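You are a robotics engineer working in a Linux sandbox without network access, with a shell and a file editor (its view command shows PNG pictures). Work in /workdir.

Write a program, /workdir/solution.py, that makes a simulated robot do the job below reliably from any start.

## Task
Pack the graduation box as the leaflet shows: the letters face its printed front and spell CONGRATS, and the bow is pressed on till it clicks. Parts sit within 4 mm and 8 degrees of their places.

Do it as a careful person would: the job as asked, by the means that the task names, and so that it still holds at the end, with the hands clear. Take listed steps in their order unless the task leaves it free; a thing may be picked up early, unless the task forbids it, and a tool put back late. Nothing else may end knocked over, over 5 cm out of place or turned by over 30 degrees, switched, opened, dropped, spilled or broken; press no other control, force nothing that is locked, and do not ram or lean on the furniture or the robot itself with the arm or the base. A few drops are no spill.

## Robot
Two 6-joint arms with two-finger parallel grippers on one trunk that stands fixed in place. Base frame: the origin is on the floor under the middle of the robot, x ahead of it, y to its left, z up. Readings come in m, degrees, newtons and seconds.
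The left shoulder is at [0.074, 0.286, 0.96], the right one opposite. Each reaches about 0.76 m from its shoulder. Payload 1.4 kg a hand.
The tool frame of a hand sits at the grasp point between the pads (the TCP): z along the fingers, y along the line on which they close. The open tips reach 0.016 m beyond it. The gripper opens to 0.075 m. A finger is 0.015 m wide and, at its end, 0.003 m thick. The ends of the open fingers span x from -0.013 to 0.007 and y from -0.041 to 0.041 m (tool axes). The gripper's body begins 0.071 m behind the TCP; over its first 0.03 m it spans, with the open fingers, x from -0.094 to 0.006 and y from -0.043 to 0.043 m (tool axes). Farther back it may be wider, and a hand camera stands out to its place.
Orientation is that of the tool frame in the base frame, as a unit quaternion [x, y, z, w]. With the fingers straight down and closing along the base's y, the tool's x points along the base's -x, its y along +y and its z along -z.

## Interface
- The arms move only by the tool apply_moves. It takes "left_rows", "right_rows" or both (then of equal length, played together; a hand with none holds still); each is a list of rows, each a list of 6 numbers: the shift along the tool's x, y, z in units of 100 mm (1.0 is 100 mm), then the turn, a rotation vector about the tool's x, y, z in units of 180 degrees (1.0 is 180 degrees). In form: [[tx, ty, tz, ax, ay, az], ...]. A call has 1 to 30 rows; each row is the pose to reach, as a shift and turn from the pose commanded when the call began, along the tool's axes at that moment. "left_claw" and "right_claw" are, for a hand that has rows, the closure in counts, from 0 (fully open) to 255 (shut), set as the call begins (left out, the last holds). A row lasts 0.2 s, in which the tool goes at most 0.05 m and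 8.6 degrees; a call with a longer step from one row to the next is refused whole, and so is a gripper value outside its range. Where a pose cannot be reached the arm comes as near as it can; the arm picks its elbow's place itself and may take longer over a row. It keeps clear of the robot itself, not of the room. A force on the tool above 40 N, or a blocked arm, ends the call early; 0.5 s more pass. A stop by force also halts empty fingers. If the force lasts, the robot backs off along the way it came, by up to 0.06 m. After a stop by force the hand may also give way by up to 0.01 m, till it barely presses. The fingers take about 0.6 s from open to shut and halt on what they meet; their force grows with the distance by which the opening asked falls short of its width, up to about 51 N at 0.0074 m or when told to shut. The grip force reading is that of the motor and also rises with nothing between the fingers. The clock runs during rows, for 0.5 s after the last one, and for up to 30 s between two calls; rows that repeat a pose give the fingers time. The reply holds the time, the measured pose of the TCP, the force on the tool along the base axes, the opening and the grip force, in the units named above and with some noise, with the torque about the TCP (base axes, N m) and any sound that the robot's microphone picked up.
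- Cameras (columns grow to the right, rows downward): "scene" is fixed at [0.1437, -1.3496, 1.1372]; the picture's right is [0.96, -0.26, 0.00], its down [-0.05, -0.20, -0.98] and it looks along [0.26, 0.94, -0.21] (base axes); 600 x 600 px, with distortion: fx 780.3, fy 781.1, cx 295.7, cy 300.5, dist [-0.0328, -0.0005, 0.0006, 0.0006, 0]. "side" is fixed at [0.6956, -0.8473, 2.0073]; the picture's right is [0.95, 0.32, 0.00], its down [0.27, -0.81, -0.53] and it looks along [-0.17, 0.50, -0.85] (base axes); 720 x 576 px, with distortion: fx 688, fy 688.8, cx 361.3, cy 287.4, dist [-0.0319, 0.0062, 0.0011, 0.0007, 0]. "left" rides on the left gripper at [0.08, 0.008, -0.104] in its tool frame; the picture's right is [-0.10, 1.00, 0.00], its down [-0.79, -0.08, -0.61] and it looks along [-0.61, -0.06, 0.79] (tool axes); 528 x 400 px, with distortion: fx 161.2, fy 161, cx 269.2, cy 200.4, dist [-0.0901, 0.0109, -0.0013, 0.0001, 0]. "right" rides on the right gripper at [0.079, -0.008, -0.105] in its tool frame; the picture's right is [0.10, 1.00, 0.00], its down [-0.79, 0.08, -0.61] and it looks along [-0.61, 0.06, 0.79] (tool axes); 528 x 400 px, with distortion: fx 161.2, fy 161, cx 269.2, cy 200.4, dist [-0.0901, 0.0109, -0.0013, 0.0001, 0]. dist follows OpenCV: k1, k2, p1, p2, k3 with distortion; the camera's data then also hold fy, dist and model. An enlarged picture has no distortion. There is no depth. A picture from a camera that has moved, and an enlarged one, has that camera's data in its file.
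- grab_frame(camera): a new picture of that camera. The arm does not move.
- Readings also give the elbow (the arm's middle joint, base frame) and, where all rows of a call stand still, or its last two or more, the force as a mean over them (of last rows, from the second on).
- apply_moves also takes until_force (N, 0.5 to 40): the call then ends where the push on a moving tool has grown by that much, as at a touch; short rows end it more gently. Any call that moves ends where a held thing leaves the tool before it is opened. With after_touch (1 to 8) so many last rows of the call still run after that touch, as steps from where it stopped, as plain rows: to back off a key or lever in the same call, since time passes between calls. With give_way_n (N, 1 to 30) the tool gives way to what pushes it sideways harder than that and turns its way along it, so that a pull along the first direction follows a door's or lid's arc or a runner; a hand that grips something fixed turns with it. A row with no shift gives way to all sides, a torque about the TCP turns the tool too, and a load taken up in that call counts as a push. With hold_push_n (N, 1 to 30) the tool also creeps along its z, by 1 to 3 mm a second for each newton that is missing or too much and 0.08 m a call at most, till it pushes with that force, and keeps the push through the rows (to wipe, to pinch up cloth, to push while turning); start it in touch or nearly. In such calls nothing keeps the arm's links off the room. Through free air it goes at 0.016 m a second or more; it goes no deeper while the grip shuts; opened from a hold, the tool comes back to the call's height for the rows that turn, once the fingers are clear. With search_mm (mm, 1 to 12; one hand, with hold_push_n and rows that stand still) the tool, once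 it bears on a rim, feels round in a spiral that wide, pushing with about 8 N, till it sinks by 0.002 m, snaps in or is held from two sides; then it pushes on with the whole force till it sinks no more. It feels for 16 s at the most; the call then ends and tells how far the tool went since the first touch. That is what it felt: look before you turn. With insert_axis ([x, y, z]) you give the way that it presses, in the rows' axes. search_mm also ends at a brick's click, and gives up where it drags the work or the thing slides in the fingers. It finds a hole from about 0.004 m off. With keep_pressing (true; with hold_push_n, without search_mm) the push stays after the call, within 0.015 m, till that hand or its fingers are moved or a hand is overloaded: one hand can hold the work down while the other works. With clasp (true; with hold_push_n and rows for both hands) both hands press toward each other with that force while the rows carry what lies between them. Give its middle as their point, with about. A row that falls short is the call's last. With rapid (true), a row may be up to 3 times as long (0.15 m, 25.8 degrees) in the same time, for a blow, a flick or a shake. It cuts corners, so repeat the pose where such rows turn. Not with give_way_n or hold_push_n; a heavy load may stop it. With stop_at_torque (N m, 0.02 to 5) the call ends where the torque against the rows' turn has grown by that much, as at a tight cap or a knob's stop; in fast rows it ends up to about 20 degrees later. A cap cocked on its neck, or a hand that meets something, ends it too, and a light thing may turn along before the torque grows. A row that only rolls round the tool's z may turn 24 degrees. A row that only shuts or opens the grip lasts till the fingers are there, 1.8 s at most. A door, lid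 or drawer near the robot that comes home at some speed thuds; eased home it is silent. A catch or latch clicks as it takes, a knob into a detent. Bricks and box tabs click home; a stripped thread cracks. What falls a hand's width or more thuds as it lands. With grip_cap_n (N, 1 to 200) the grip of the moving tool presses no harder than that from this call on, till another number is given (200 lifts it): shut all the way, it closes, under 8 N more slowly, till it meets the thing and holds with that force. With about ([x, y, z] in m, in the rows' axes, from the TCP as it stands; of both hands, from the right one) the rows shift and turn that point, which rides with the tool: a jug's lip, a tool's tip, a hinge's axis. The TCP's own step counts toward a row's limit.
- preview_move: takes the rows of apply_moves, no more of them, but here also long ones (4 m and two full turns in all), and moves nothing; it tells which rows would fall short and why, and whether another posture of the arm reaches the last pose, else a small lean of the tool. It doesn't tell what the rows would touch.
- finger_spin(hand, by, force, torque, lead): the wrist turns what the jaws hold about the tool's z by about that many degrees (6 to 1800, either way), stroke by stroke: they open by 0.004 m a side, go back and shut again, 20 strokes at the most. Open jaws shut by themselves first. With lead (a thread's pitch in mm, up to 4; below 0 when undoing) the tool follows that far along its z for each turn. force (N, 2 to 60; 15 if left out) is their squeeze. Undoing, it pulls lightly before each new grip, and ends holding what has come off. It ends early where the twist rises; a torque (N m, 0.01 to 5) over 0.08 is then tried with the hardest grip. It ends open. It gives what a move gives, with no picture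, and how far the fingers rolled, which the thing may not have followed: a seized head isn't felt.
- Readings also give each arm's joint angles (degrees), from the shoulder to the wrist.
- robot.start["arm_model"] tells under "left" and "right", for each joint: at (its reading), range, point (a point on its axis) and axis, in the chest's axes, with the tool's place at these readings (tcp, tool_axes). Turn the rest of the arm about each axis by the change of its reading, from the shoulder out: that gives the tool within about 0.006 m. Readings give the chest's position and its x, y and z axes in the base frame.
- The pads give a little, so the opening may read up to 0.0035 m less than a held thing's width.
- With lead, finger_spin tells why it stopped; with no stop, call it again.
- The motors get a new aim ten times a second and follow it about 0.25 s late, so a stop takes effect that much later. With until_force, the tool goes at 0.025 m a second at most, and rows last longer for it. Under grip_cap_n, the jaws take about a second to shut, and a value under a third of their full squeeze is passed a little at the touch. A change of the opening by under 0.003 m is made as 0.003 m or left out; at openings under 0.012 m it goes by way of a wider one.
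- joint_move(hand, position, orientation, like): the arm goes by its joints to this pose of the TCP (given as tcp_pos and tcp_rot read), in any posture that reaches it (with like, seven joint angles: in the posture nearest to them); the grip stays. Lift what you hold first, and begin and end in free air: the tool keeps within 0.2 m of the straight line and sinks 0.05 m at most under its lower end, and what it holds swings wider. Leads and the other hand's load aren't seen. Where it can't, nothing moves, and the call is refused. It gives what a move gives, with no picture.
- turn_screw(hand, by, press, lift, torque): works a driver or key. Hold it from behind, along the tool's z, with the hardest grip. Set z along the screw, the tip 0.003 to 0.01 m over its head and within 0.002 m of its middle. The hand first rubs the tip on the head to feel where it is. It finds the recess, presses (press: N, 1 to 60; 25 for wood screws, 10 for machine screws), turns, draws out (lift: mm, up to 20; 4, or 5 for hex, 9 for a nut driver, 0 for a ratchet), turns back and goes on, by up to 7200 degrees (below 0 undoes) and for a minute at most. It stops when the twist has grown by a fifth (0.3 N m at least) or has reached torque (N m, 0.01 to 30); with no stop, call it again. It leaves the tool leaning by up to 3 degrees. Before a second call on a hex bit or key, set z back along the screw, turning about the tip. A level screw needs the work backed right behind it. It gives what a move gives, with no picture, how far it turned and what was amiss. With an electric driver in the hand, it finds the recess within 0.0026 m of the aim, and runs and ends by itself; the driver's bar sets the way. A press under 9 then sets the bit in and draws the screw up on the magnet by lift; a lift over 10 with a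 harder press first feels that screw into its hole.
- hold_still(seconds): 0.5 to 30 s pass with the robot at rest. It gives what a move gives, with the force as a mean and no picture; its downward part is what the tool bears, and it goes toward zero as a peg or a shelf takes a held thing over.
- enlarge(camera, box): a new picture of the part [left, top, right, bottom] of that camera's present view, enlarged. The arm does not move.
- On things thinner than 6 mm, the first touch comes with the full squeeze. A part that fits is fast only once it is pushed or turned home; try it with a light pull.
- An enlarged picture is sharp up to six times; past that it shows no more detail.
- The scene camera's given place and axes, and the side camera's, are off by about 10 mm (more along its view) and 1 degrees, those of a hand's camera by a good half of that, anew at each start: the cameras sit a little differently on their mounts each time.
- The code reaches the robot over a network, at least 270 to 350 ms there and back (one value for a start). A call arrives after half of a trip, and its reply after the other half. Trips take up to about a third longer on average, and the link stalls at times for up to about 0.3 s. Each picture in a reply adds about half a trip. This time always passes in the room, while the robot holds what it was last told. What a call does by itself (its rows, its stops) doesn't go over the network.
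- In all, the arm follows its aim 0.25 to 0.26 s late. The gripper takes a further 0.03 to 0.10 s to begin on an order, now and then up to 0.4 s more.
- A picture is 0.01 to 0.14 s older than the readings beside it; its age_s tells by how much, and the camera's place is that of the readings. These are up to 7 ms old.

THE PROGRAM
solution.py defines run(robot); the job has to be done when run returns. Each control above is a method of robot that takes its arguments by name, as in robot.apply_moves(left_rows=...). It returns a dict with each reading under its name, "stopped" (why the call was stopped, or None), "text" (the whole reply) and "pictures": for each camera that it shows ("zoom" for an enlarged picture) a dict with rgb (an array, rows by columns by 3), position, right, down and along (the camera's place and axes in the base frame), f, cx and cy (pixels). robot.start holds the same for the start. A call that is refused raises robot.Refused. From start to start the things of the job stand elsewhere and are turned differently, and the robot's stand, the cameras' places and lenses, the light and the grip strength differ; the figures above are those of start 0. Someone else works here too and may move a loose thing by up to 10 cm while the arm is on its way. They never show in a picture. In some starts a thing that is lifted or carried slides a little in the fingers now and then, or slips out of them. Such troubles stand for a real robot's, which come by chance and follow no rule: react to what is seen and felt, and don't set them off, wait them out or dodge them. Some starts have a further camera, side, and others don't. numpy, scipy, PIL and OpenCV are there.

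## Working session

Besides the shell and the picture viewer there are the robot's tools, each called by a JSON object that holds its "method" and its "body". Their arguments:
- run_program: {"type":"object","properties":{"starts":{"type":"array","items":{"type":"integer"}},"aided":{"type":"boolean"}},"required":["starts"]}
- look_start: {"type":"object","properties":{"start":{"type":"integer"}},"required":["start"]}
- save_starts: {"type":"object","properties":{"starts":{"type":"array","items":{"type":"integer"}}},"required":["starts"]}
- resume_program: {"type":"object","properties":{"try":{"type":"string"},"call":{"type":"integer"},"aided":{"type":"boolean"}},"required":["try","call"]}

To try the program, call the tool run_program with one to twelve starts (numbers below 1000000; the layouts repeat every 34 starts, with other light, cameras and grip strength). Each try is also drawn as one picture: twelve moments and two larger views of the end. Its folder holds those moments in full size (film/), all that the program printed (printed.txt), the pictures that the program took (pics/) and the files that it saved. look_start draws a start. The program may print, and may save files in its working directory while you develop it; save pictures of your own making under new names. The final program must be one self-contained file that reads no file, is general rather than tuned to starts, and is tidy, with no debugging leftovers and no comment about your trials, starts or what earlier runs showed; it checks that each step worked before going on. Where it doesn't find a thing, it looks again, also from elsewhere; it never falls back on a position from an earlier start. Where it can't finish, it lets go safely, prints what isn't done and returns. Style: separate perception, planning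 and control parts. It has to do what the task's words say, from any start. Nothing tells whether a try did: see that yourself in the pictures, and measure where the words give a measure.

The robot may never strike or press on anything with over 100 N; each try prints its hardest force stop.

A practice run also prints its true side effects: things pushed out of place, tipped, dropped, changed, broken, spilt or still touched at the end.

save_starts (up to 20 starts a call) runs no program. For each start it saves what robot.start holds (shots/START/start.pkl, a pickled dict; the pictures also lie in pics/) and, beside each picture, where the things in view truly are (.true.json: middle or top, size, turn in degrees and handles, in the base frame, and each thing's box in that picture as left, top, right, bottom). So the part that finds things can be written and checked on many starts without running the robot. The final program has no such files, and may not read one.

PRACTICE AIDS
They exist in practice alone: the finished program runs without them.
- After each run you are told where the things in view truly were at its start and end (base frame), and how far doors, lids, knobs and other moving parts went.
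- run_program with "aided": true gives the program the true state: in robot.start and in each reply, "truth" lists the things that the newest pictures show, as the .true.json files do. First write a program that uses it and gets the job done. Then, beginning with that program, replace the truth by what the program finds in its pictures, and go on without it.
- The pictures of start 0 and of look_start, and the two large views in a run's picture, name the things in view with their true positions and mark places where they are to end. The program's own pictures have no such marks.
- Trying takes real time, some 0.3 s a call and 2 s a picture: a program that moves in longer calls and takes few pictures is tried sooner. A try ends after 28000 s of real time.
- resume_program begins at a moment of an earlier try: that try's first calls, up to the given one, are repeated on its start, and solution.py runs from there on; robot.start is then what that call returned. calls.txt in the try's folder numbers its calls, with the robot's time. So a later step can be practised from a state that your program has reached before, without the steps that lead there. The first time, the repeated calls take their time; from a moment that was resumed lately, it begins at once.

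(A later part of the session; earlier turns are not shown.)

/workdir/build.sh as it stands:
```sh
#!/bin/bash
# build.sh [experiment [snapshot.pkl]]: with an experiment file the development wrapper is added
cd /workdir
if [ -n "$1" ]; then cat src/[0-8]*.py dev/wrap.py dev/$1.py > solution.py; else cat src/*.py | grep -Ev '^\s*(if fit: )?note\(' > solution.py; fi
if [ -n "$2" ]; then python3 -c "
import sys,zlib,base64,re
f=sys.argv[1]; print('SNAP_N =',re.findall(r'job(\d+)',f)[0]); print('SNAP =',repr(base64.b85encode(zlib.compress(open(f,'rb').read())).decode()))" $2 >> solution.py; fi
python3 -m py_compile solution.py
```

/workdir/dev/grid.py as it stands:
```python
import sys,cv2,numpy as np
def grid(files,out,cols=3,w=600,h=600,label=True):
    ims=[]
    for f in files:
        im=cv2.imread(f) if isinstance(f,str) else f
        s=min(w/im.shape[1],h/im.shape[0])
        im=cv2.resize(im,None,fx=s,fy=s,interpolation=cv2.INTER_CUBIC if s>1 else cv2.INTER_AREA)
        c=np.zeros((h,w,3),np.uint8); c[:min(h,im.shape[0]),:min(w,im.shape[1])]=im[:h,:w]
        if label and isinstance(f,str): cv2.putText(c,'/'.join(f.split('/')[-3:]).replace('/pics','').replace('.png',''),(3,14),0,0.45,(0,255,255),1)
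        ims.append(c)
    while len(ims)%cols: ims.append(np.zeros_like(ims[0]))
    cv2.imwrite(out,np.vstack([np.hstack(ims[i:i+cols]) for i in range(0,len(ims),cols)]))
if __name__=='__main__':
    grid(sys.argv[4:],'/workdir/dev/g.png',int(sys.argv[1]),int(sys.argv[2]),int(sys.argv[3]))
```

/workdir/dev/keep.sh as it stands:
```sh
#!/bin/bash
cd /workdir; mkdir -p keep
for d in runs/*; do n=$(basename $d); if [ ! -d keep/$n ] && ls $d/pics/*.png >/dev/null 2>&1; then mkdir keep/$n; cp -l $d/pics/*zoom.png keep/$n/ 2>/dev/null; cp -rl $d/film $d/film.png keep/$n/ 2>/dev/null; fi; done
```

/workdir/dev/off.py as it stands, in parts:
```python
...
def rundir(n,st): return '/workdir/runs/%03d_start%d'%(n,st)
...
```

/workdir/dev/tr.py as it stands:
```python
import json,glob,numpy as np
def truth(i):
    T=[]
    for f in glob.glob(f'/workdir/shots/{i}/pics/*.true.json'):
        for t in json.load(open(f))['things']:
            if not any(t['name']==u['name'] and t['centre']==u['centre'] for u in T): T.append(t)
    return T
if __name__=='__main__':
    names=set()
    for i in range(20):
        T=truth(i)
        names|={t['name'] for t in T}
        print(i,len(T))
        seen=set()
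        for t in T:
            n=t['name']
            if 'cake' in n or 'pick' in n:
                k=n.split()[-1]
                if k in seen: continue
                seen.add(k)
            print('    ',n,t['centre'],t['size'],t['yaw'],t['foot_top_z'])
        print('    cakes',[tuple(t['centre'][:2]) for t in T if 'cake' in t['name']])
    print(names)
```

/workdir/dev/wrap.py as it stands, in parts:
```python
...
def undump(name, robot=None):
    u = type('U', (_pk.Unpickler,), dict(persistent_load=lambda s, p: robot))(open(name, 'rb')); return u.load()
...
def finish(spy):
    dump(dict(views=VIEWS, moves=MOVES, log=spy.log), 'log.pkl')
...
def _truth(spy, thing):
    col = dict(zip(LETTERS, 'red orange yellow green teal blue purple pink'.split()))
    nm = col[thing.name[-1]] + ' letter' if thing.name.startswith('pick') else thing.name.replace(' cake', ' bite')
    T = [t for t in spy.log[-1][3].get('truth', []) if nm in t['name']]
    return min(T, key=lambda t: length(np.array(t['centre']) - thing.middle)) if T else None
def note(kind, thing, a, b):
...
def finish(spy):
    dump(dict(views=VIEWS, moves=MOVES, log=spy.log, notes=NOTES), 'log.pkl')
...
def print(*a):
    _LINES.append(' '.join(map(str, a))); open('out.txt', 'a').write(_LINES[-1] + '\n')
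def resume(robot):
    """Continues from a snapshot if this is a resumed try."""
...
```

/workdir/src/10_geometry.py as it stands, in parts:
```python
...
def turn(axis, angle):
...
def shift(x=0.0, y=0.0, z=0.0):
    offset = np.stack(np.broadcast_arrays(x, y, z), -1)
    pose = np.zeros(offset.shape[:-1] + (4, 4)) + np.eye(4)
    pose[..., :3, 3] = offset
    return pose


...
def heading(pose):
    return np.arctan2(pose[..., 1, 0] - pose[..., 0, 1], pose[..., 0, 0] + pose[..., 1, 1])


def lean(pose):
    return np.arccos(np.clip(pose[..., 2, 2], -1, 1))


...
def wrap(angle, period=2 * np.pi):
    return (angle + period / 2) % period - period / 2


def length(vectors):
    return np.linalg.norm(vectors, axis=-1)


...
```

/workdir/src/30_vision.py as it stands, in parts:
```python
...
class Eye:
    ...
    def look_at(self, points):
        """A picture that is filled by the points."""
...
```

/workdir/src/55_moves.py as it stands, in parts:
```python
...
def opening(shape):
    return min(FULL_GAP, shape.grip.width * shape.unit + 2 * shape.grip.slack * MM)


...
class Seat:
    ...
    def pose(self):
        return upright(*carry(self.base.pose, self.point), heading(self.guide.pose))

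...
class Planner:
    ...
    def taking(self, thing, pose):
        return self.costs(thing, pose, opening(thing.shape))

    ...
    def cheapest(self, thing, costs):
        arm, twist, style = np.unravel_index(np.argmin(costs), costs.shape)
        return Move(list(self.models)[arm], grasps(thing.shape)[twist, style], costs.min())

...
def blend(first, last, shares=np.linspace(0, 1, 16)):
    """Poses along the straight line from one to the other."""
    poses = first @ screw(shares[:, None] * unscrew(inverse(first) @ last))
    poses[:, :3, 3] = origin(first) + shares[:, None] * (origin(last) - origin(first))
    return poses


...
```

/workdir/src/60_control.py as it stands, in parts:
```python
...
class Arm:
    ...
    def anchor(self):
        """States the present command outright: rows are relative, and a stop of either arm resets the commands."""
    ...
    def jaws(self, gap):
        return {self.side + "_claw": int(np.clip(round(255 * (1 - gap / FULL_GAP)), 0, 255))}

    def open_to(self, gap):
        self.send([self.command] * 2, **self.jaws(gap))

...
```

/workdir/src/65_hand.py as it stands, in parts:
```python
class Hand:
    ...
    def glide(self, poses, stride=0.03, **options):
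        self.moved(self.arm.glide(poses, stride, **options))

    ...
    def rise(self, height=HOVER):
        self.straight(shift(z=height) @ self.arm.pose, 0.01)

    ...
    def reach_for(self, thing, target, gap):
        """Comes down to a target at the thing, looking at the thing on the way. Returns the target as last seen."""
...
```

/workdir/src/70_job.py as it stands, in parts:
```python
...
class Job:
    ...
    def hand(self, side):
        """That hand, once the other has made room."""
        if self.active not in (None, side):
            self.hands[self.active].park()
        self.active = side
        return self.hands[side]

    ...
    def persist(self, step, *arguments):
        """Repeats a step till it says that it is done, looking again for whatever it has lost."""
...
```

{"method": "run_program", "body": {"starts": [8], "aided": true}}

```text
start 8: the program ran to its end; ended at 575 s after 336 calls; force stops 0; side effects: none; picture: runs/053_start8/film.png
truly, at the start (base frame, m): graduation gift box middle [0.585, -0.077, 0.754], turned -97.0 degrees; card insert middle [0.67, -0.402, 0.758], turned 97.0 degrees; chocolate bite cake middle [0.44, 0.011, 0.761], turned -55.0 degrees; lemon bite cake middle [0.348, 0.346, 0.761], turned -133.0 degrees; red velvet bite cake middle [0.468, 0.341, 0.761], turned 91.0 degrees; lemon bite cake middle [0.353, 0.033, 0.761], turned -147.0 degrees; lemon bite cake middle [0.412, 0.263, 0.761], turned -1.0 degrees; red velvet bite cake middle [0.511, 0.453, 0.761], turned -20.0 degrees; lemon bite cake middle [0.402, 0.114, 0.761], turned -101.0 degrees; chocolate bite cake middle [0.36, 0.192, 0.761], turned 31.0 degrees; red letter pick middle [0.39, -0.377, 0.772],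 turned -102.0 degrees; orange letter pick middle [0.429, -0.435, 0.772], turned -102.0 degrees; yellow letter pick middle [0.411, -0.281, 0.772], turned -102.0 degrees; green letter pick middle [0.45, -0.339, 0.772], turned -102.0 degrees; teal letter pick middle [0.379, -0.425, 0.772], turned -102.0 degrees; blue letter pick middle [0.46, -0.292, 0.772], turned -102.0 degrees
truly, at the end (base frame, m): graduation gift box middle [0.585, -0.077, 0.754], turned -97.0 degrees; card insert middle [0.67, -0.402, 0.758], turned 97.0 degrees; chocolate bite cake middle [0.44, 0.011, 0.761], turned -55.0 degrees; lemon bite cake middle [0.348, 0.346, 0.761], turned -133.0 degrees; red velvet bite cake middle [0.468, 0.341, 0.761], turned 91.0 degrees; lemon bite cake middle [0.353, 0.033, 0.761], turned -147.0 degrees; lemon bite cake middle [0.412, 0.263, 0.761], turned -1.0 degrees; red velvet bite cake middle [0.511, 0.453, 0.761], turned -20.0 degrees; lemon bite cake middle [0.402, 0.114, 0.761], turned -101.0 degrees; chocolate bite cake middle [0.36, 0.192, 0.761], turned 31.0 degrees; red letter pick middle [0.39, -0.377, 0.772], turned -102.0 degrees; orange letter pick middle [0.429, -0.435, 0.772], turned -102.0 degrees; yellow letter pick middle [0.411, -0.281, 0.772], turned -102.0 degrees; green letter pick middle [0.45, -0.339, 0.772], turned -102.0 degrees; teal letter pick middle [0.379, -0.425, 0.772], turned -102.0 degrees; blue letter pick middle [0.46, -0.292, 0.772], turned -102.0 degrees
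2 60 39 : 51.1,51.1,44.3 | 47.7,49.0,48.3 | 48.8,39.3,44.3 | 38.4,41.4,42.2 | 38.4,39.3,39.5 | 38.6,38.6,37.4 | 38.6,38.6,38.6 | 38.6,38.6,38.6 | 37.6,37.6,37.6 | 37.6,38.6,38.8 | 38.8,38.8,37.8
1 60 39 : 50.7,49.8,41.8 | 44.8,47.7,46.7 | 44.1,43.9,43.9 | 40.9,42.0,42.0 | 37.8,39.0,39.0 | 37.8,37.8,39.0 | 39.0,39.0,38.0 | 38.0,38.0,39.0 | 39.0,38.0,38.0 | 38.0,38.0,38.0 | 39.1,39.1,38.2
5 60 39 : 42.4,42.6,44.5 | 44.6,47.7,47.9 | 45.0,44.1,42.2 | 38.2,42.4,42.6 | 37.4,40.7,37.6 | 37.6,38.8,38.8 | 37.6,37.6,37.6 | 37.6,38.8,39.1 | 39.1,39.1,38.4 | 38.4,39.3,39.5 | 38.8,37.6,38.8
2 60 0 : 43.7,47.9,49.8 | 47.9,45.0,43.9 | 45.0,45.0,45.2 | 42.2,39.1,42.2 | 33.6,39.1,39.1 | 36.3,36.1,33.3 | 30.2,33.8,32.5 | 29.3,23.4,26.4 | 26.4,27.6,26.4 | 24.5,23.8,24.1 | 20.3,21.3,19.9
2 46 39 : 39.9,39.9,39.9 | 39.0,39.9,39.9 | 40.1,40.1,37.0 | 37.0,39.0,39.0
2 43 39 : 39.0,37.0,39.0 | 39.7,39.1,39.1 | 40.3,38.8,39.7 | 39.7,39.7,39.7
200 43 39 : 38.8,38.8,38.8 | 38.8,38.8,38.8 | 38.8,38.8,38.8 | 38.8,38.8,38.8
```

```bash
cd /workdir && cat > solution.py <<'E'
import numpy as np
def run(robot):
    k = 0
    def claw(g): return int(round(255 * (1 - g / 75)))
    def hist(v):
        u, c = np.unique(np.round(v).astype(int), return_counts=True); return ' '.join('%d:%d' % x for x in zip(u, c))
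    def go(n, g, d, **o):
        rows = [[0, 0, d * 0.02 * (i + 1), 0, 0, 0] for i in range(n)]
        r = robot.apply_moves(left_rows=rows, right_rows=rows, left_claw=claw(g), right_claw=claw(g), **o)
        return [[r[s + '_finger_gap'] * 1000, r[s + '_gripper_force']] for s in ('left', 'right')]
    for cap, a, b, n in [(200, 42.3, 39, 1), (200, 60, 39, 1), (10, 60, 39, 1), (2, 42.3, 39, 1), (2, 46, 39, 1), (2, 50, 39, 1), (2, 60, 39, 1), (2, 60, 39, 2), (2, 60, 39, 3), (2, 60, 39, 5)]:
        v, o = [], []
        for rep in range(40):
            k += 1
            o += go(1, a, 0)
            v += go(n, b, (-1) ** k, grip_cap_n=cap)
        v = np.array(v); print(cap, a, b, n, ':', hist(v[:, 0]), '| F', hist(v[v[:, 1] > 1.5, 1]), '| open', hist(np.array(o)[:, 0]))
E
```

```text
(no output)
```

{"method": "run_program", "body": {"starts": [8], "aided": true}}

```text
start 8: the program ran to its end; ended at 1115 s after 800 calls; force stops 0; side effects: none; picture: runs/054_start8/film.png
truly, at the start (base frame, m): graduation gift box middle [0.585, -0.077, 0.754], turned -97.0 degrees; card insert middle [0.67, -0.402, 0.758], turned 97.0 degrees; chocolate bite cake middle [0.44, 0.011, 0.761], turned -55.0 degrees; lemon bite cake middle [0.348, 0.346, 0.761], turned -133.0 degrees; red velvet bite cake middle [0.468, 0.341, 0.761], turned 91.0 degrees; lemon bite cake middle [0.353, 0.033, 0.761], turned -147.0 degrees; lemon bite cake middle [0.412, 0.263, 0.761], turned -1.0 degrees; red velvet bite cake middle [0.511, 0.453, 0.761], turned -20.0 degrees; lemon bite cake middle [0.402, 0.114, 0.761], turned -101.0 degrees; chocolate bite cake middle [0.36, 0.192, 0.761], turned 31.0 degrees; red letter pick middle [0.39, -0.377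, 0.772], turned -102.0 degrees; orange letter pick middle [0.429, -0.435, 0.772], turned -102.0 degrees; yellow letter pick middle [0.411, -0.281, 0.772], turned -102.0 degrees; green letter pick middle [0.45, -0.339, 0.772], turned -102.0 degrees; teal letter pick middle [0.379, -0.425, 0.772], turned -102.0 degrees; blue letter pick middle [0.46, -0.292, 0.772], turned -102.0 degrees
truly, at the end (base frame, m): graduation gift box middle [0.585, -0.077, 0.754], turned -97.0 degrees; card insert middle [0.67, -0.402, 0.758], turned 97.0 degrees; chocolate bite cake middle [0.44, 0.011, 0.761], turned -55.0 degrees; lemon bite cake middle [0.348, 0.346, 0.761], turned -133.0 degrees; red velvet bite cake middle [0.468, 0.341, 0.761], turned 91.0 degrees; lemon bite cake middle [0.353, 0.033, 0.761], turned -147.0 degrees; lemon bite cake middle [0.412, 0.263, 0.761], turned -1.0 degrees; red velvet bite cake middle [0.511, 0.453, 0.761], turned -20.0 degrees; lemon bite cake middle [0.402, 0.114, 0.761], turned -101.0 degrees; chocolate bite cake middle [0.36, 0.192, 0.761], turned 31.0 degrees; red letter pick middle [0.39, -0.377, 0.772], turned -102.0 degrees; orange letter pick middle [0.429, -0.435, 0.772], turned -102.0 degrees; yellow letter pick middle [0.411, -0.281, 0.772], turned -102.0 degrees; green letter pick middle [0.45, -0.339, 0.772], turned -102.0 degrees; teal letter pick middle [0.379, -0.425, 0.772], turned -102.0 degrees; blue letter pick middle [0.46, -0.292, 0.772], turned -102.0 degrees
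200 42.3 39 1 : 39:80 | F  | open 42:80
200 60 39 1 : 39:80 | F  | open 60:80
10 60 39 1 : 42:8 43:9 44:23 45:14 48:3 49:1 50:9 51:9 52:4 | F  | open 60:80
2 42.3 39 1 : 38:5 39:43 40:32 | F  | open 41:1 42:39 43:40
2 46 39 1 : 37:11 38:1 39:31 40:37 | F 3:1 | open 45:5 46:75
2 50 39 1 : 37:12 38:43 39:4 40:9 41:12 | F  | open 50:80
2 60 39 1 : 38:1 39:1 41:2 42:13 43:6 44:20 45:24 48:3 50:2 51:6 52:2 | F  | open 60:80
2 60 39 2 : 39:2 41:1 42:2 45:3 46:5 47:11 48:51 49:4 50:1 | F  | open 60:80
2 60 39 3 : 39:2 42:10 43:1 44:21 45:43 46:2 48:1 | F  | open 60:80
2 60 39 5 : 37:1 38:28 39:42 40:4 41:4 45:1 | F  | open 60:80
```

```bash
cd /workdir && grep '^#' runs/049_start3/out.txt | cut -c3- | paste - - - - - ; cd dev; cat > t81.py <<'E'
from off import *
L=undump(rundir(49,3)+'/log.pkl')['log']; import collections
C=collections.Counter()
for i,(c,name,kw,r) in enumerate(L):
    if 'grip_cap_n' in kw and r['stopped']:
        s=[k for k in kw if 'claw' in k][0][:-5]; print('%.1f:%.1f/%.0f'%(42.4-75*(1-kw[s+'_claw']/255),42.4-r[s+'_finger_gap']/MM,r[s+'_gripper_force']),end=' ')
print([e[3]['text'].split('\n')[-1] for e in L if e[3].get('stopped')][0]); print([e[3]['stopped'] for e in L if e[3].get('stopped')][0])
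E
python3 t81.py
```

```text
cap 200 (6, 2.2, -1.6, -5.4)	s1 555555555566765555555555555555	2F 335444533455665445444454553445	Fm 223222222222332222222222222222	st 000000000001110000000001000000
cap 200 (5, 0, -5.4)	s1 556665567655544555555555655557	2F 555765457021222222011000311113	Fm 223332234010111111011000101002	st 101111011111100010010100000100
cap 6 (6, 2.2, -1.6, -5.4)	s1 565766676567666676577666577666	2F 302422323123112332233121233222	Fm 201211212112101121122011122111	st 010000000100010001000001100001
cap 200 (7, 2.5, -2, -6.5)	s1 777867777766777776666666666666	2F ba6645601111111121201111110000	Fm 554322301010001011100100100000	st 122111110000000000000000000000
cap 200 (6, 2.2, -1.6, -5.4)	s1 555565555557555555455755555755	2F 011l11100113111000510312001301	Fm 101a11000002000000200201000200	st 100000000000000000000000000000
cap 200 (5, 0, -5.4)	s1 567565665755555475757545555454	2F 468554655650211032303002002000	Fm 234232322320100021102001001000	st 011010111111000000000000000000
cap 6 (6, 2.2, -1.6, -5.4)	s1 656757567666656746567656747567	2F 8n0312222222122301232113202223	Fm 4c1201111111011200111111101112	st 011000000000000001000100000100
cap 200 (7, 2.5, -2, -6.5)	s1 766688888888588888888885856766	2F c30254333434023323333340400121	Fm 610122212222011212121220200010	st 011000000000000000001000100100
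5.6:6.6/2 5.6:7.0/3 5.6:6.4/3 5.6:5.6/2 5.6:5.8/2 5.6:6.2/3 5.6:6.4/3 5.6:6.2/3 5.6:5.7/2 5.6:6.6/3 5.6:7.2/4 5.6:6.0/0 5.6:5.8/1 5.6:5.7/0 5.6:5.6/1 5.6:5.7/1 5.6:5.8/1 5.6:5.6/0 5.6:5.6/0 5.6:6.0/0 5.6:5.7/1 5.6:5.9/0 5.6:5.9/1 5.6:5.9/1 5.6:5.8/1 5.6:5.9/1 2.4:2.7/1 2.4:2.3/1 6.8:7.4/5 2.4:8.7/4 6.8:7.8/3 6.8:8.1/3 6.8:6.6/2 6.8:7.7/2 6.8:7.6/3 6.8:7.0/0 5.6:5.8/0 5.6:6.5/3 5.6:6.9/4 5.6:6.6/3 5.6:6.4/3 5.6:6.2/2 5.6:5.7/2 5.6:7.1/3 5.6:5.6/2 5.6:5.8/0 5.6:5.6/12 5.6:5.9/0 5.6:6.0/0 5.6:6.0/1 5.6:5.8/1 2.4:2.3/1 6.8:6.8/0 6.8:8.4/1 6.8:8.6/2 6.8:7.0/0 stopped in row 2 (left hand): the held thing left the tool; the commanded pose is now the measured one
stopped in row 2 (left hand): the held thing left the tool; the commanded pose is now the measured one
```

```bash
cd /workdir && cat > dev/x9.py <<'E'
CAP, SQ = 200, 4
def run(robot):
    import traceback
    try:
        spy, job = resume(robot); sc = job.scene; out = []
        cakes = sorted(sc.cakes, key=lambda c: length(c.middle - job.arms['left'].model.base))
        for cake in cakes[:8]:
            def step():
                mv = job.planner.cheapest(cake, job.planner.taking(cake, cake.pose)); h = job.hand(mv.side); arm = h.arm; s = arm.side
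                h.reach_for(cake, cake.pose @ mv.grasp, opening(cake.shape)); w = 44.8 * cake.shape.unit; q = arm.joints
                for i in range(50):
                    a = spy.apply_moves(**{s + '_rows': [[0] * 6] * 2}, grip_cap_n=CAP, **arm.jaws(w - SQ * MM))
                    out.append([(w - a[s + '_finger_gap']) / MM, a[s + '_gripper_force'], bool(a['stopped'])])
                    arm.open_to(w + 0.017 + 0.003 * np.random.rand())
                    if np.abs(arm.joints - q).max() > 0.7 * DEG: arm.anchor()
                arm.open_to(opening(cake.shape)); h.rise()
                return True
            job.persist(step)
        for nm, col in zip(['s', 'F', 'st'], np.array(out).T): _b.print('#', nm, np.bincount(np.clip(np.round(col), 0, 20).astype(int)))
    except Trouble as e: _b.print('TROUBLE', e)
    except Exception as e: print(traceback.format_exc()); _b.print('CRASH', repr(e)[:100])
    finally: finish(_b._SPY)
E
./build.sh x9
```

```text
(no output)
```

{"method": "run_program", "body": {"starts": [2,8], "aided": true}}

```text
start 2: the program ran to its end; ended at 1515 s after 1010 calls; force stops 0; side effects: grad cake broken; picture: runs/055_start2/film.png
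truly, at the start (base frame, m): graduation gift box middle [0.634, -0.003, 0.75], turned 73.0 degrees; card insert middle [0.733, -0.425, 0.754], turned 22.0 degrees; chocolate bite cake middle [0.527, 0.239, 0.757], turned 108.0 degrees; lemon bite cake middle [0.444, 0.358, 0.757], turned 125.0 degrees; red velvet bite cake middle [0.41, 0.181, 0.757], turned -19.0 degrees; lemon bite cake middle [0.44, 0.253, 0.757], turned 87.0 degrees; lemon bite cake middle [0.596, 0.327, 0.757], turned 127.0 degrees; red velvet bite cake middle [0.602, 0.469, 0.757], turned 39.0 degrees; lemon bite cake middle [0.479, 0.073, 0.757], turned -180.0 degrees; chocolate bite cake middle [0.468, 0.435, 0.757], turned 133.0 degrees; red letter pick middle [0.429, -0.283, 0.768], turned -96.0 degrees; orange letter pick middle [0.474, -0.338, 0.768], turned -96.0 degrees; yellow letter pick middle [0.44, -0.186, 0.768], turned -96.0 degrees; green letter pick middle [0.485, -0.241, 0.768], turned -96.0 degrees; teal letter pick middle [0.423, -0.332, 0.768], turned -96.0 degrees; blue letter pick middle [0.49, -0.192, 0.768], turned -96.0 degrees
truly, at the end (base frame, m): graduation gift box middle [0.634, -0.003, 0.75], turned 73.0 degrees; card insert middle [0.733, -0.425, 0.754], turned 22.0 degrees; chocolate bite cake middle [0.532, 0.154, 0.757], turned 101.0 degrees; lemon bite cake middle [0.443, 0.359, 0.757], turned 125.0 degrees; red velvet bite cake middle [0.411, 0.181, 0.757], turned -35.0 degrees; lemon bite cake middle [0.44, 0.253, 0.757], turned 94.0 degrees; lemon bite cake middle [0.601, 0.328, 0.757], turned 120.0 degrees; red velvet bite cake middle [0.602, 0.469, 0.757], turned 39.0 degrees; lemon bite cake middle [0.479, 0.074, 0.757], turned -180.0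 degrees; chocolate bite cake middle [0.467, 0.436, 0.757], turned 133.0 degrees; red letter pick middle [0.429, -0.283, 0.768], turned -96.0 degrees; orange letter pick middle [0.474, -0.338, 0.768], turned -96.0 degrees; yellow letter pick middle [0.44, -0.186, 0.768], turned -96.0 degrees; green letter pick middle [0.485, -0.241, 0.768], turned -96.0 degrees; teal letter pick middle [0.423, -0.332, 0.768], turned -96.0 degrees; blue letter pick middle [0.49, -0.192, 0.768], turned -96.0 degrees
[538] lost chocolate cake; # s [  0   0   0   1 205 160  34]
# F [ 76 119 185  20]
# st [ 79 321]

start 8: the program ran to its end; ended at 1520 s after 995 calls; force stops 0; side effects: grad cake broken; grad cake broken; grad cake broken; picture: runs/055_start8/film.png
truly, at the start (base frame, m): graduation gift box middle [0.585, -0.077, 0.754], turned -97.0 degrees; card insert middle [0.67, -0.402, 0.758], turned 97.0 degrees; chocolate bite cake middle [0.44, 0.011, 0.761], turned -55.0 degrees; lemon bite cake middle [0.348, 0.346, 0.761], turned -133.0 degrees; red velvet bite cake middle [0.468, 0.341, 0.761], turned 91.0 degrees; lemon bite cake middle [0.353, 0.033, 0.761], turned -147.0 degrees; lemon bite cake middle [0.412, 0.263, 0.761], turned -1.0 degrees; red velvet bite cake middle [0.511, 0.453, 0.761], turned -20.0 degrees; lemon bite cake middle [0.402, 0.114, 0.761], turned -101.0 degrees; chocolate bite cake middle [0.36, 0.192, 0.761], turned 31.0 degrees; red letter pick middle [0.39, -0.377, 0.772], turned -102.0 degrees; orange letter pick middle [0.429, -0.435, 0.772], turned -102.0 degrees; yellow letter pick middle [0.411, -0.281, 0.772], turned -102.0 degrees; green letter pick middle [0.45, -0.339, 0.772], turned -102.0 degrees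; teal letter pick middle [0.379, -0.425, 0.772], turned -102.0 degrees; blue letter pick middle [0.46, -0.292, 0.772], turned -102.0 degrees
truly, at the end (base frame, m): graduation gift box middle [0.585, -0.077, 0.754], turned -97.0 degrees; card insert middle [0.67, -0.402, 0.758], turned 97.0 degrees; chocolate bite cake middle [0.44, 0.011, 0.761], turned -55.0 degrees; lemon bite cake middle [0.347, 0.349, 0.761], turned -140.0 degrees; red velvet bite cake middle [0.468, 0.34, 0.761], turned 85.0 degrees; lemon bite cake middle [0.353, 0.033, 0.761], turned -147.0 degrees; lemon bite cake middle [0.451, 0.222, 0.761], turned 3.0 degrees; red velvet bite cake middle [0.511, 0.452, 0.761], turned -12.0 degrees; lemon bite cake middle [0.402, 0.115, 0.761], turned -101.0 degrees; chocolate bite cake middle [0.36, 0.193, 0.761], turned 40.0 degrees; red letter pick middle [0.39, -0.377, 0.772], turned -102.0 degrees; orange letter pick middle [0.429, -0.435, 0.772], turned -102.0 degrees; yellow letter pick middle [0.411, -0.281, 0.772], turned -102.0 degrees; green letter pick middle [0.45, -0.339, 0.772], turned -102.0 degrees; teal letter pick middle [0.379, -0.425, 0.772], turned -102.0 degrees; blue letter pick middle [0.46, -0.292, 0.772], turned -102.0 degrees
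[319] lost lemon cake; # s [  0   0   0   0 178 148  72   0   0   2]
# F [139  34 169  48   4   1   1   1   0   0   0   0   0   0   0   0   0   0   1   0   2]
# st [165 235]
```

```bash
cd /workdir/dev && cat > t82.py <<'E'
from off import *
ch=lambda col:''.join('0123456789abcdefghijklmnopqrstuvwxyz'[int(np.clip(round(x),0,35))] for x in col)
for st in map(int,sys.argv[2:]):
    L=undump(rundir(int(sys.argv[1]),st)+'/log.pkl')['log']; A=[]
    for c,name,kw,r in L+[(0,'enlarge',{},{})]:
        if 'grip_cap_n' in kw:
            s=[k for k in kw if 'claw' in k][0][:-5]
            A.append([c,42.3-r[s+'_finger_gap']/MM,r[s+'_gripper_force'],bool(r['stopped'])])
        if name=='enlarge' and A:
            A=np.array(A); print(int(A[0,0]),ch(A[:,1]),ch(A[:,2]),int(A[:,3].sum())); A=[]
E
python3 t82.py 55 2 8
```

```text
95 54646456446445644464444444444444444444444444444444 22223123112112201231111000000000000000000000000000 19
207 55644444444444444444444444444444444444444444444444 22300100000000000000000000000000000000000000000000 4
319 56645554656464455646464644546445646446446464465644 22322221212221122222022221212212112212112121121212 50
431 64564455465545646445644564554564466446445464644566 22122121122112212111211221121221122212122121212221 50
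553 46666445565455566466664646464466445656446446464464 23332122123222222123211222121122112213213212121122 48
665 64455656455566564655564464455564564455464644564564 21211212112122222212221021211221231122121212221222 50
777 46664464464455666646564546455646464664555645564465 23231231221221222113211212222212121322222212122131 50
909 55556564456465555646445646456465646446465644564644 22222121122122223212122212212121222112122211122221 50
94 56465666656665566655566664465654646566765554676666 24232222223332233222132221132322513232332221332332 48
212 65666666666665944444444444444444444444444444444444 42333337322222s00000000000000000000000000000000000 13
334 55444444444444444444444444444444444444444444444444 3i111100010000000000000000000000000000000000000000 1
446 56565455655665656654654555546656545665465546656566 22222222232222322221232212222222212222222221223223 47
558 65666565665545665545566654654565566654555546665666 22222222222212232212122322321232222222222222222222 47
670 44444444444444444444444444444444444444444444444444 01001000000000000000000000000000000000000000000000 0
782 46666666565666556656554656556656694444444444444444 134332322222232122232122264232133s1000000100000110 29
894 65666665666665665465466665465455666654565545454665 22222322223222222122132232022212223321222212221222 50
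```

```bash
cd /workdir && cat > dev/x9.py <<'E'
def run(robot):
    import traceback
    ch=lambda col:''.join('0123456789abcdefghijklmnopqrstuvwxyz'[int(np.clip(round(x),0,35))] for x in col)
    try:
        spy, job = resume(robot); sc = job.scene
        cakes = sorted(sc.cakes, key=lambda c: length(c.middle - job.arms['left'].model.base))
        for cake, SQ in zip(cakes, [1.2, 1.8, 2.4, 3, 1.5, 2.1, 2.7, 3.3]):
            def step():
                out = []
                mv = job.planner.cheapest(cake, job.planner.taking(cake, cake.pose)); h = job.hand(mv.side); arm = h.arm; s = arm.side
                h.reach_for(cake, cake.pose @ mv.grasp, opening(cake.shape)); w = 44.8 * cake.shape.unit; q = arm.joints
                for i in range(20):
                    arm.open_to(w + 0.017 + 0.003 * np.random.rand())
                    if np.abs(arm.joints - q).max() > 0.7 * DEG: arm.anchor()
                    a = spy.apply_moves(**{s + '_rows': [[0] * 6] * 2}, grip_cap_n=200, **arm.jaws(w - SQ * MM))
                    out.append([2 * (w - a[s + '_finger_gap']) / MM, 2 * a[s + '_gripper_force'], bool(a['stopped'])])
                arm.anchor(); zs = []
                def z():
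                    h.look_at(cake); t = _truth(spy, cake); zs.append('%.0f/%.1f' % ((t['centre'][2] - arm.pose[2, 3]) / MM if t else -99, (w - arm.gap) / MM))
                z(); st = arm.glide(blend(arm.pose, shift(z=0.025) @ arm.pose), 0.01); z()
                for k in range(2): arm.note(spy.hold_still(seconds=20)); z()
                out = np.array(out); print('#', SQ, ch(out[:, 0]), ch(out[:, 1]), out[:, 2].sum(), bool(st), *zs)
                arm.glide(blend(arm.pose, shift(z=-0.02) @ arm.pose), 0.01)
                arm.open_to(opening(cake.shape)); h.rise()
                return True
            job.persist(step)
    except Trouble as e: _b.print('TROUBLE', e)
    except Exception as e: print(traceback.format_exc()); _b.print('CRASH', repr(e)[:100])
    finally: finish(_b._SPY)
E
./build.sh x9
```

```text
(no output)
```

{"method": "run_program", "body": {"starts": [10,8], "aided": true}}

```text
start 10: the program ran to its end; ended at 1243 s after 573 calls; force stops 0; side effects: none; picture: runs/056_start10/film.png
truly, at the start (base frame, m): graduation gift box middle [0.601, -0.027, 0.757], turned -112.0 degrees; card insert middle [0.724, -0.341, 0.762], turned 163.0 degrees; chocolate bite cake middle [0.389, 0.073, 0.765], turned -2.0 degrees; lemon bite cake middle [0.419, 0.403, 0.765], turned -52.0 degrees; red velvet bite cake middle [0.431, 0.489, 0.765], turned 13.0 degrees; lemon bite cake middle [0.424, 0.317, 0.765], turned 2.0 degrees; lemon bite cake middle [0.635, 0.217, 0.765], turned 158.0 degrees; red velvet bite cake middle [0.506, 0.387, 0.765], turned -16.0 degrees; lemon bite cake middle [0.521, 0.246, 0.765], turned -47.0 degrees; chocolate bite cake middle [0.419, 0.165, 0.765], turned -49.0 degrees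; red letter pick middle [0.422, -0.329, 0.777], turned -99.0 degrees; orange letter pick middle [0.468, -0.388, 0.777], turned -99.0 degrees; yellow letter pick middle [0.439, -0.227, 0.777], turned -99.0 degrees; green letter pick middle [0.483, -0.286, 0.777], turned -99.0 degrees; teal letter pick middle [0.415, -0.38, 0.777], turned -99.0 degrees; blue letter pick middle [0.491, -0.235, 0.777], turned -99.0 degrees
truly, at the end (base frame, m): graduation gift box middle [0.601, -0.027, 0.757], turned -112.0 degrees; card insert middle [0.724, -0.341, 0.762], turned 163.0 degrees; chocolate bite cake middle [0.388, 0.073, 0.765], turned -10.0 degrees; lemon bite cake middle [0.42, 0.404, 0.765], turned -52.0 degrees; red velvet bite cake middle [0.431, 0.488, 0.765], turned 11.0 degrees; lemon bite cake middle [0.425, 0.318, 0.765], turned -4.0 degrees; lemon bite cake middle [0.633, 0.218, 0.765], turned 150.0 degrees; red velvet bite cake middle [0.506, 0.387, 0.765], turned -16.0 degrees; lemon bite cake middle [0.521, 0.247, 0.765], turned -41.0 degrees; chocolate bite cake middle [0.419, 0.166, 0.765], turned -49.0 degrees; red letter pick middle [0.422, -0.329, 0.777], turned -99.0 degrees; orange letter pick middle [0.468, -0.388, 0.777], turned -99.0 degrees; yellow letter pick middle [0.439, -0.227, 0.777], turned -99.0 degrees; green letter pick middle [0.483, -0.286, 0.777], turned -99.0 degrees; teal letter pick middle [0.415, -0.38, 0.777], turned -99.0 degrees; blue letter pick middle [0.491, -0.235, 0.777], turned -99.0 degrees

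start 8: the simulator could not run this start; take another
```

```bash
cd /workdir && for s in 10 8; do grep '^#' runs/056_start$s/out.txt | sort; echo; done
```

```text
# 1.2 33333222222222222222 32012000000000000000 0.0 False -21/1.1 -45/1.1 -45/1.1 -45/1.1
# 1.5 64222222222222222222 22000000000000000000 0.0 False -21/1.1 -45/1.1 -46/1.1 -46/1.1
# 1.8 33322334324333444444 11100100000001002010 0.0 False -22/1.9 -23/1.9 -23/1.9 -23/1.9
# 2.1 2782877288782d444444 1220312122210g011010 2.0 False -19/1.9 -20/1.9 -20/1.9 -20/1.9
# 2.4 65435544555554555555 12201202101120112011 2.0 False -20/2.5 -21/2.5 -21/2.5 -21/2.5
# 2.7 97885a65444444444444 53430332211000000000 5.0 False -20/2.2 -44/2.2 -44/2.2 -44/2.2
# 3 8aaaa998999798888888 35544432333133323332 20.0 False -20/3.9 -22/3.9 -22/3.9 -22/3.9
# 3.3 c789bb97ab998aa9aaaa 52335543452334444544 19.0 False -17/5.0 -19/5.0 -19/5.0 -19/5.0

grep: runs/056_start8/out.txt: No such file or directory
```

```bash
cd /workdir && cat > dev/x9.py <<'E'
def run(robot):
    import traceback
    ch=lambda col:''.join('0123456789abcdefghijklmnopqrstuvwxyz'[int(np.clip(round(x),0,35))] for x in col)
    try:
        spy, job = resume(robot); sc = job.scene
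        cakes = sorted(sc.cakes, key=lambda c: length(c.middle - job.arms['left'].model.base))
        for cake, dy in [(cakes[k], d) for k in (2, 3) for d in np.arange(-22.5, 22, 7.5)] + [(c, None) for c in cakes]:
            def step():
                out = []
                mv = job.planner.cheapest(cake, job.planner.taking(cake, cake.pose)); h = job.hand(mv.side); arm = h.arm; s = arm.side
                az = lambda p: np.arctan2(p[1, 1], p[0, 1])
                d = dy * DEG if dy is not None else -wrap(az(mv.grasp), np.pi / 4)
                h.reach_for(cake, cake.pose @ turn(Z, d) @ mv.grasp, opening(cake.shape)); w = 44.8 * cake.shape.unit
                t = _truth(spy, cake); rel = wrap(az(arm.pose) - heading(cake.pose), np.pi / 4) / DEG; tr = wrap(az(arm.pose) - t['yaw'] * DEG, np.pi / 4) / DEG if t else 99
                for sq in np.arange(-3, 5, 0.588):
                    a = spy.apply_moves(**{s + '_rows': [[0] * 6]}, grip_cap_n=200, **arm.jaws(w - sq * MM))
                    out.append(10 * a[s + '_gripper_force'])
                    spy.apply_moves(**{s + '_rows': [[0] * 6]}, **arm.jaws(w + 0.009))
                    if sum(x for x in out if x > 3) > 14: break
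                print('#', cake.name[:4], 'tilt %2d rel %5.1f true %5.1f' % (180 - lean(arm.pose) / DEG, rel, tr), ch(out))
                arm.open_to(opening(cake.shape)); arm.anchor(); h.rise()
                return True
            job.persist(step)
    except Trouble as e: _b.print('TROUBLE', e)
    except Exception as e: print(traceback.format_exc()); _b.print('CRASH', repr(e)[:100])
    finally: finish(_b._SPY)
E
./build.sh x9
```

```text
(no output)
```

{"method": "run_program", "body": {"starts": [10,8], "aided": true}}

```text
start 10: the program ran to its end; ended at 1102 s after 735 calls; force stops 0; side effects: none; picture: runs/057_start10/film.png
truly, at the start (base frame, m): graduation gift box middle [0.601, -0.027, 0.757], turned -112.0 degrees; card insert middle [0.724, -0.341, 0.762], turned 163.0 degrees; chocolate bite cake middle [0.389, 0.073, 0.765], turned -2.0 degrees; lemon bite cake middle [0.419, 0.403, 0.765], turned -52.0 degrees; red velvet bite cake middle [0.431, 0.489, 0.765], turned 13.0 degrees; lemon bite cake middle [0.424, 0.317, 0.765], turned 2.0 degrees; lemon bite cake middle [0.635, 0.217, 0.765], turned 158.0 degrees; red velvet bite cake middle [0.506, 0.387, 0.765], turned -16.0 degrees; lemon bite cake middle [0.521, 0.246, 0.765], turned -47.0 degrees; chocolate bite cake middle [0.419, 0.165, 0.765], turned -49.0 degrees; red letter pick middle [0.422, -0.329, 0.777], turned -99.0 degrees; orange letter pick middle [0.468, -0.388, 0.777], turned -99.0 degrees; yellow letter pick middle [0.439, -0.227, 0.777], turned -99.0 degrees; green letter pick middle [0.483, -0.286, 0.777], turned -99.0 degrees; teal letter pick middle [0.415, -0.38, 0.777], turned -99.0 degrees; blue letter pick middle [0.491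, -0.235, 0.777], turned -99.0 degrees
truly, at the end (base frame, m): graduation gift box middle [0.601, -0.027, 0.757], turned -112.0 degrees; card insert middle [0.724, -0.341, 0.762], turned 163.0 degrees; chocolate bite cake middle [0.39, 0.074, 0.765], turned -1.0 degrees; lemon bite cake middle [0.419, 0.403, 0.765], turned -52.0 degrees; red velvet bite cake middle [0.431, 0.489, 0.765], turned 13.0 degrees; lemon bite cake middle [0.424, 0.318, 0.765], turned 2.0 degrees; lemon bite cake middle [0.635, 0.217, 0.765], turned 158.0 degrees; red velvet bite cake middle [0.506, 0.387, 0.765], turned -16.0 degrees; lemon bite cake middle [0.521, 0.247, 0.765], turned -47.0 degrees; chocolate bite cake middle [0.418, 0.163, 0.765], turned -47.0 degrees; red letter pick middle [0.422, -0.329, 0.777], turned -99.0 degrees; orange letter pick middle [0.468, -0.388, 0.777], turned -99.0 degrees; yellow letter pick middle [0.439, -0.227, 0.777], turned -99.0 degrees; green letter pick middle [0.483, -0.286, 0.777], turned -99.0 degrees; teal letter pick middle [0.415, -0.38, 0.777], turned -99.0 degrees; blue letter pick middle [0.491, -0.235, 0.777], turned -99.0 degrees

start 8: the program ran to its end; ended at 1168 s after 789 calls; force stops 0; side effects: grad cake broken; grad cake broken; picture: runs/057_start8/film.png
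truly, at the start (base frame, m): graduation gift box middle [0.585, -0.077, 0.754], turned -97.0 degrees; card insert middle [0.67, -0.402, 0.758], turned 97.0 degrees; chocolate bite cake middle [0.44, 0.011, 0.761], turned -55.0 degrees; lemon bite cake middle [0.348, 0.346, 0.761], turned -133.0 degrees; red velvet bite cake middle [0.468, 0.341, 0.761], turned 91.0 degrees; lemon bite cake middle [0.353, 0.033, 0.761], turned -147.0 degrees; lemon bite cake middle [0.412, 0.263, 0.761], turned -1.0 degrees; red velvet bite cake middle [0.511, 0.453, 0.761], turned -20.0 degrees; lemon bite cake middle [0.402, 0.114, 0.761], turned -101.0 degrees; chocolate bite cake middle [0.36, 0.192, 0.761], turned 31.0 degrees; red letter pick middle [0.39, -0.377, 0.772], turned -102.0 degrees; orange letter pick middle [0.429, -0.435, 0.772], turned -102.0 degrees; yellow letter pick middle [0.411, -0.281, 0.772], turned -102.0 degrees; green letter pick middle [0.45, -0.339, 0.772], turned -102.0 degrees; teal letter pick middle [0.379, -0.425, 0.772], turned -102.0 degrees; blue letter pick middle [0.46, -0.292, 0.772], turned -102.0 degrees
truly, at the end (base frame, m): graduation gift box middle [0.585, -0.077, 0.754], turned -97.0 degrees; card insert middle [0.67, -0.402, 0.758], turned 97.0 degrees; chocolate bite cake middle [0.439, 0.009, 0.761], turned -55.0 degrees; lemon bite cake middle [0.349, 0.344, 0.761], turned -133.0 degrees; red velvet bite cake middle [0.467, 0.342, 0.761], turned 91.0 degrees; lemon bite cake middle [0.354, 0.034, 0.761], turned -147.0 degrees; lemon bite cake middle [0.411, 0.257, 0.761], turned -1.0 degrees; red velvet bite cake middle [0.511, 0.452, 0.761], turned -19.0 degrees; lemon bite cake middle [0.404, 0.116, 0.761], turned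 -94.0 degrees; chocolate bite cake middle [0.36, 0.192, 0.761], turned 31.0 degrees; red letter pick middle [0.39, -0.377, 0.772], turned -102.0 degrees; orange letter pick middle [0.429, -0.435, 0.772], turned -102.0 degrees; yellow letter pick middle [0.411, -0.281, 0.772], turned -102.0 degrees; green letter pick middle [0.45, -0.339, 0.772], turned -102.0 degrees; teal letter pick middle [0.379, -0.425, 0.772], turned -102.0 degrees; blue letter pick middle [0.46, -0.292, 0.772], turned -102.0 degrees
```

```bash
cd /workdir && for s in 10 8; do grep '^#' runs/057_start$s/out.txt; echo; done
```

```text
# choc tilt  3 rel  21.2 true  -1.0 1011bd
# choc tilt  4 rel -14.7 true   8.0 00010f
# choc tilt  3 rel  -6.9 true  15.5 101000130c9
# choc tilt  3 rel   0.3 true -22.1 1001010724k
# choc tilt  3 rel   7.7 true -14.7 00100015h
# choc tilt  3 rel  14.4 true  -8.4 12000258g
# choc tilt  3 rel   6.7 true -15.4 11001106e
# choc tilt  4 rel  15.5 true  -6.7 11012152c
# choc tilt  3 rel  21.6 true  -0.9 100116b
# choc tilt  3 rel -14.8 true   7.6 001010i
# choc tilt  3 rel  -6.9 true  16.0 11110016603a
# choc tilt  4 rel  -0.4 true  22.0 011011112ac
# lemo tilt  4 rel   0.8 true -22.2 01101118147
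# lemo tilt  3 rel  -0.8 true  21.7 111111011c9
# choc tilt  3 rel  -0.9 true  22.2 0111100377i
# choc tilt  4 rel  -0.2 true  22.2 0011000106b
# red  tilt  4 rel  -0.5 true  21.9 12100102486
# red  tilt  7 rel   0.8 true -21.8 2111014104f
# lemo tilt  7 rel  -0.3 true  22.2 2001211001h
# lemo tilt 44 rel   0.5 true  21.8 100110541a

# lemo tilt  4 rel  -8.7 true  13.2 001011935004
# lemo tilt  3 rel   1.6 true -21.1 0101011012058e
# lemo tilt  4 rel   7.8 true -13.8 0111110001064e
# lemo tilt  3 rel  13.3 true  -8.4 110101100959
# lemo tilt  4 rel  20.8 true  -1.2 001101004059
# lemo tilt  3 rel -14.5 true   7.4 01100111161010
# lemo tilt  4 rel -21.4 true   1.1 00115l
# lemo tilt  3 rel -14.9 true   7.8 02100b09
# lemo tilt  3 rel  -6.9 true  15.1 1010010ab
# lemo tilt  3 rel  -0.5 true  21.6 12011136187
# lemo tilt  3 rel   7.4 true -15.2 0101022000b5
# lemo tilt  3 rel  14.0 true  -7.9 01002201480216
# lemo tilt  4 rel   0.9 true -21.9 00201040z
# choc tilt  3 rel   1.1 true -21.1 110104020e
# lemo tilt  3 rel   1.2 true -21.8 01100100100201
# lemo tilt  4 rel  -6.7 true  15.9 111001000128b
# lemo tilt  3 rel  -0.3 true  22.0 001015448
# red  tilt  8 rel  -1.2 true  21.7 011110155d
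# red  tilt 15 rel  -0.6 true  22.4 10010125306n
# choc tilt 16 rel   0.6 true -22.2 0010010h
```

```bash
cd /workdir/dev && cat > t83.py <<'E'
from off import *
for n,st in [(57,8),(57,10),(56,10),(55,8)]:
    L=undump(rundir(n,st)+'/log.pkl')['log']; print(n,st)
    for i,(c,name,kw,r) in enumerate(L):
        cl=[k for k in kw if 'claw' in k]
        if not cl: continue
        s=cl[0][:-5]; a=75*(1-kw[cl[0]]/255); g=r[s+'_finger_gap']/MM
        if c>90 and (r[s+'_gripper_force']>(3.2 if n>55 else 5.5) or abs(a-g)>(1.5 if n>55 else 3) or (n==57 and r['stopped'])): print('  %d asked %.1f gap %.1f F %.1f %s dt %.1f'%(c,a,g,r[s+'_gripper_force'],str(r['stopped'])[:16],r['clock']-L[i-1][3].get('clock',0)))
E
python3 t83.py
```

```text
57 8
  116 asked 38.5 gap 38.4 F 0.4 stopped in row 1 dt 1.3
  157 asked 37.4 gap 35.5 F 1.4 None dt 1.5
  198 asked 37.4 gap 35.7 F 1.4 None dt 1.4
  235 asked 38.5 gap 36.9 F 0.9 None dt 1.5
  338 asked 42.1 gap 40.3 F 2.1 None dt 1.1
  542 asked 40.3 gap 32.7 F 10.2 None dt 1.1
  575 asked 39.7 gap 38.6 F 1.4 stopped in row 1 dt 1.2
  717 asked 40.3 gap 40.1 F 0.5 stopped in row 1 dt 1.3
  719 asked 39.7 gap 38.0 F 1.3 None dt 1.4
  756 asked 38.5 gap 36.7 F 2.3 None dt 1.0
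  785 asked 40.9 gap 39.0 F 1.7 None dt 1.1
57 10
  203 asked 41.8 gap 40.6 F 2.0 stopped in row 1 dt 1.2
  265 asked 42.9 gap 41.4 F 1.6 stopped in row 1 dt 1.3
  296 asked 42.9 gap 40.9 F 1.4 None dt 1.3
  327 asked 42.9 gap 41.7 F 1.2 stopped in row 1 dt 1.3
  414 asked 42.4 gap 42.6 F 0.0 stopped in row 1 dt 1.4
  418 asked 41.2 gap 40.9 F 1.0 stopped in row 1 dt 1.3
  453 asked 41.8 gap 40.3 F 1.2 stopped in row 1 dt 1.3
  488 asked 41.8 gap 40.3 F 0.7 stopped in row 1 dt 1.3
  521 asked 42.4 gap 42.0 F 1.2 stopped in row 1 dt 1.3
  556 asked 42.4 gap 42.0 F 0.7 stopped in row 1 dt 1.5
  558 asked 41.8 gap 40.3 F 1.8 stopped in row 1 dt 1.3
  593 asked 41.8 gap 40.6 F 1.1 stopped in row 1 dt 1.2
  626 asked 42.4 gap 40.6 F 0.8 None dt 1.5
  628 asked 41.8 gap 41.7 F 0.6 stopped in row 1 dt 1.3
  661 asked 42.4 gap 42.0 F 0.4 stopped in row 1 dt 1.3
  663 asked 41.8 gap 40.3 F 1.5 stopped in row 1 dt 1.2
  696 asked 42.4 gap 42.0 F 0.1 stopped in row 1 dt 1.3
  698 asked 41.8 gap 40.9 F 1.7 stopped in row 1 dt 1.2
56 10
  281 asked 41.5 gap 39.5 F 2.7 stopped in row 2 dt 1.3
  283 asked 41.5 gap 39.5 F 2.7 stopped in row 1 dt 1.3
  285 asked 41.5 gap 39.5 F 2.0 stopped in row 1 dt 1.2
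  287 asked 41.5 gap 39.5 F 1.9 stopped in row 1 dt 1.3
  291 asked 41.5 gap 39.8 F 1.7 stopped in row 1 dt 1.3
  295 asked 41.5 gap 39.8 F 1.7 stopped in row 2 dt 1.3
  303 asked 41.5 gap 39.8 F 1.6 stopped in row 2 dt 1.3
  405 asked 42.4 gap 40.6 F 1.2 None dt 1.8
  409 asked 42.4 gap 40.6 F 1.5 None dt 1.4
  417 asked 42.4 gap 40.6 F 0.8 stopped in row 2 dt 1.4
  419 asked 42.4 gap 40.6 F 0.9 None dt 1.6
  423 asked 42.4 gap 40.6 F 0.7 None dt 1.6
  427 asked 42.4 gap 38.1 F 7.8 stopped in row 1 dt 1.2
  462 asked 41.8 gap 39.8 F 2.6 stopped in row 1 dt 1.2
  472 asked 41.8 gap 39.5 F 1.4 None dt 1.4
  523 asked 41.2 gap 38.6 F 2.7 stopped in row 1 dt 1.2
  531 asked 41.2 gap 39.2 F 2.7 stopped in row 1 dt 1.3
  533 asked 41.2 gap 39.2 F 2.4 stopped in row 1 dt 1.2
  539 asked 41.2 gap 39.5 F 2.0 stopped in row 2 dt 1.3
  541 asked 41.2 gap 39.2 F 2.4 stopped in row 1 dt 1.3
  549 asked 41.2 gap 39.5 F 2.1 stopped in row 1 dt 1.3
  551 asked 41.2 gap 39.5 F 2.1 stopped in row 2 dt 1.2
  555 asked 41.2 gap 39.5 F 1.8 None dt 1.7
  557 asked 41.2 gap 39.5 F 2.4 stopped in row 1 dt 1.4
  559 asked 41.2 gap 39.5 F 1.9 stopped in row 2 dt 1.3
  562 asked 41.2 gap 39.5 F 1.8 stopped in row 1 dt 1.2
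55 8
  226 asked 38.2 gap 36.1 F 7.0 None dt 2.1
  240 asked 38.2 gap 33.6 F 27.5 None dt 2.2
  336 asked 38.2 gap 37.0 F 17.8 None dt 2.1
  832 asked 38.2 gap 35.9 F 5.9 None dt 2.1
  848 asked 38.2 gap 33.6 F 28.4 None dt 2.2
```

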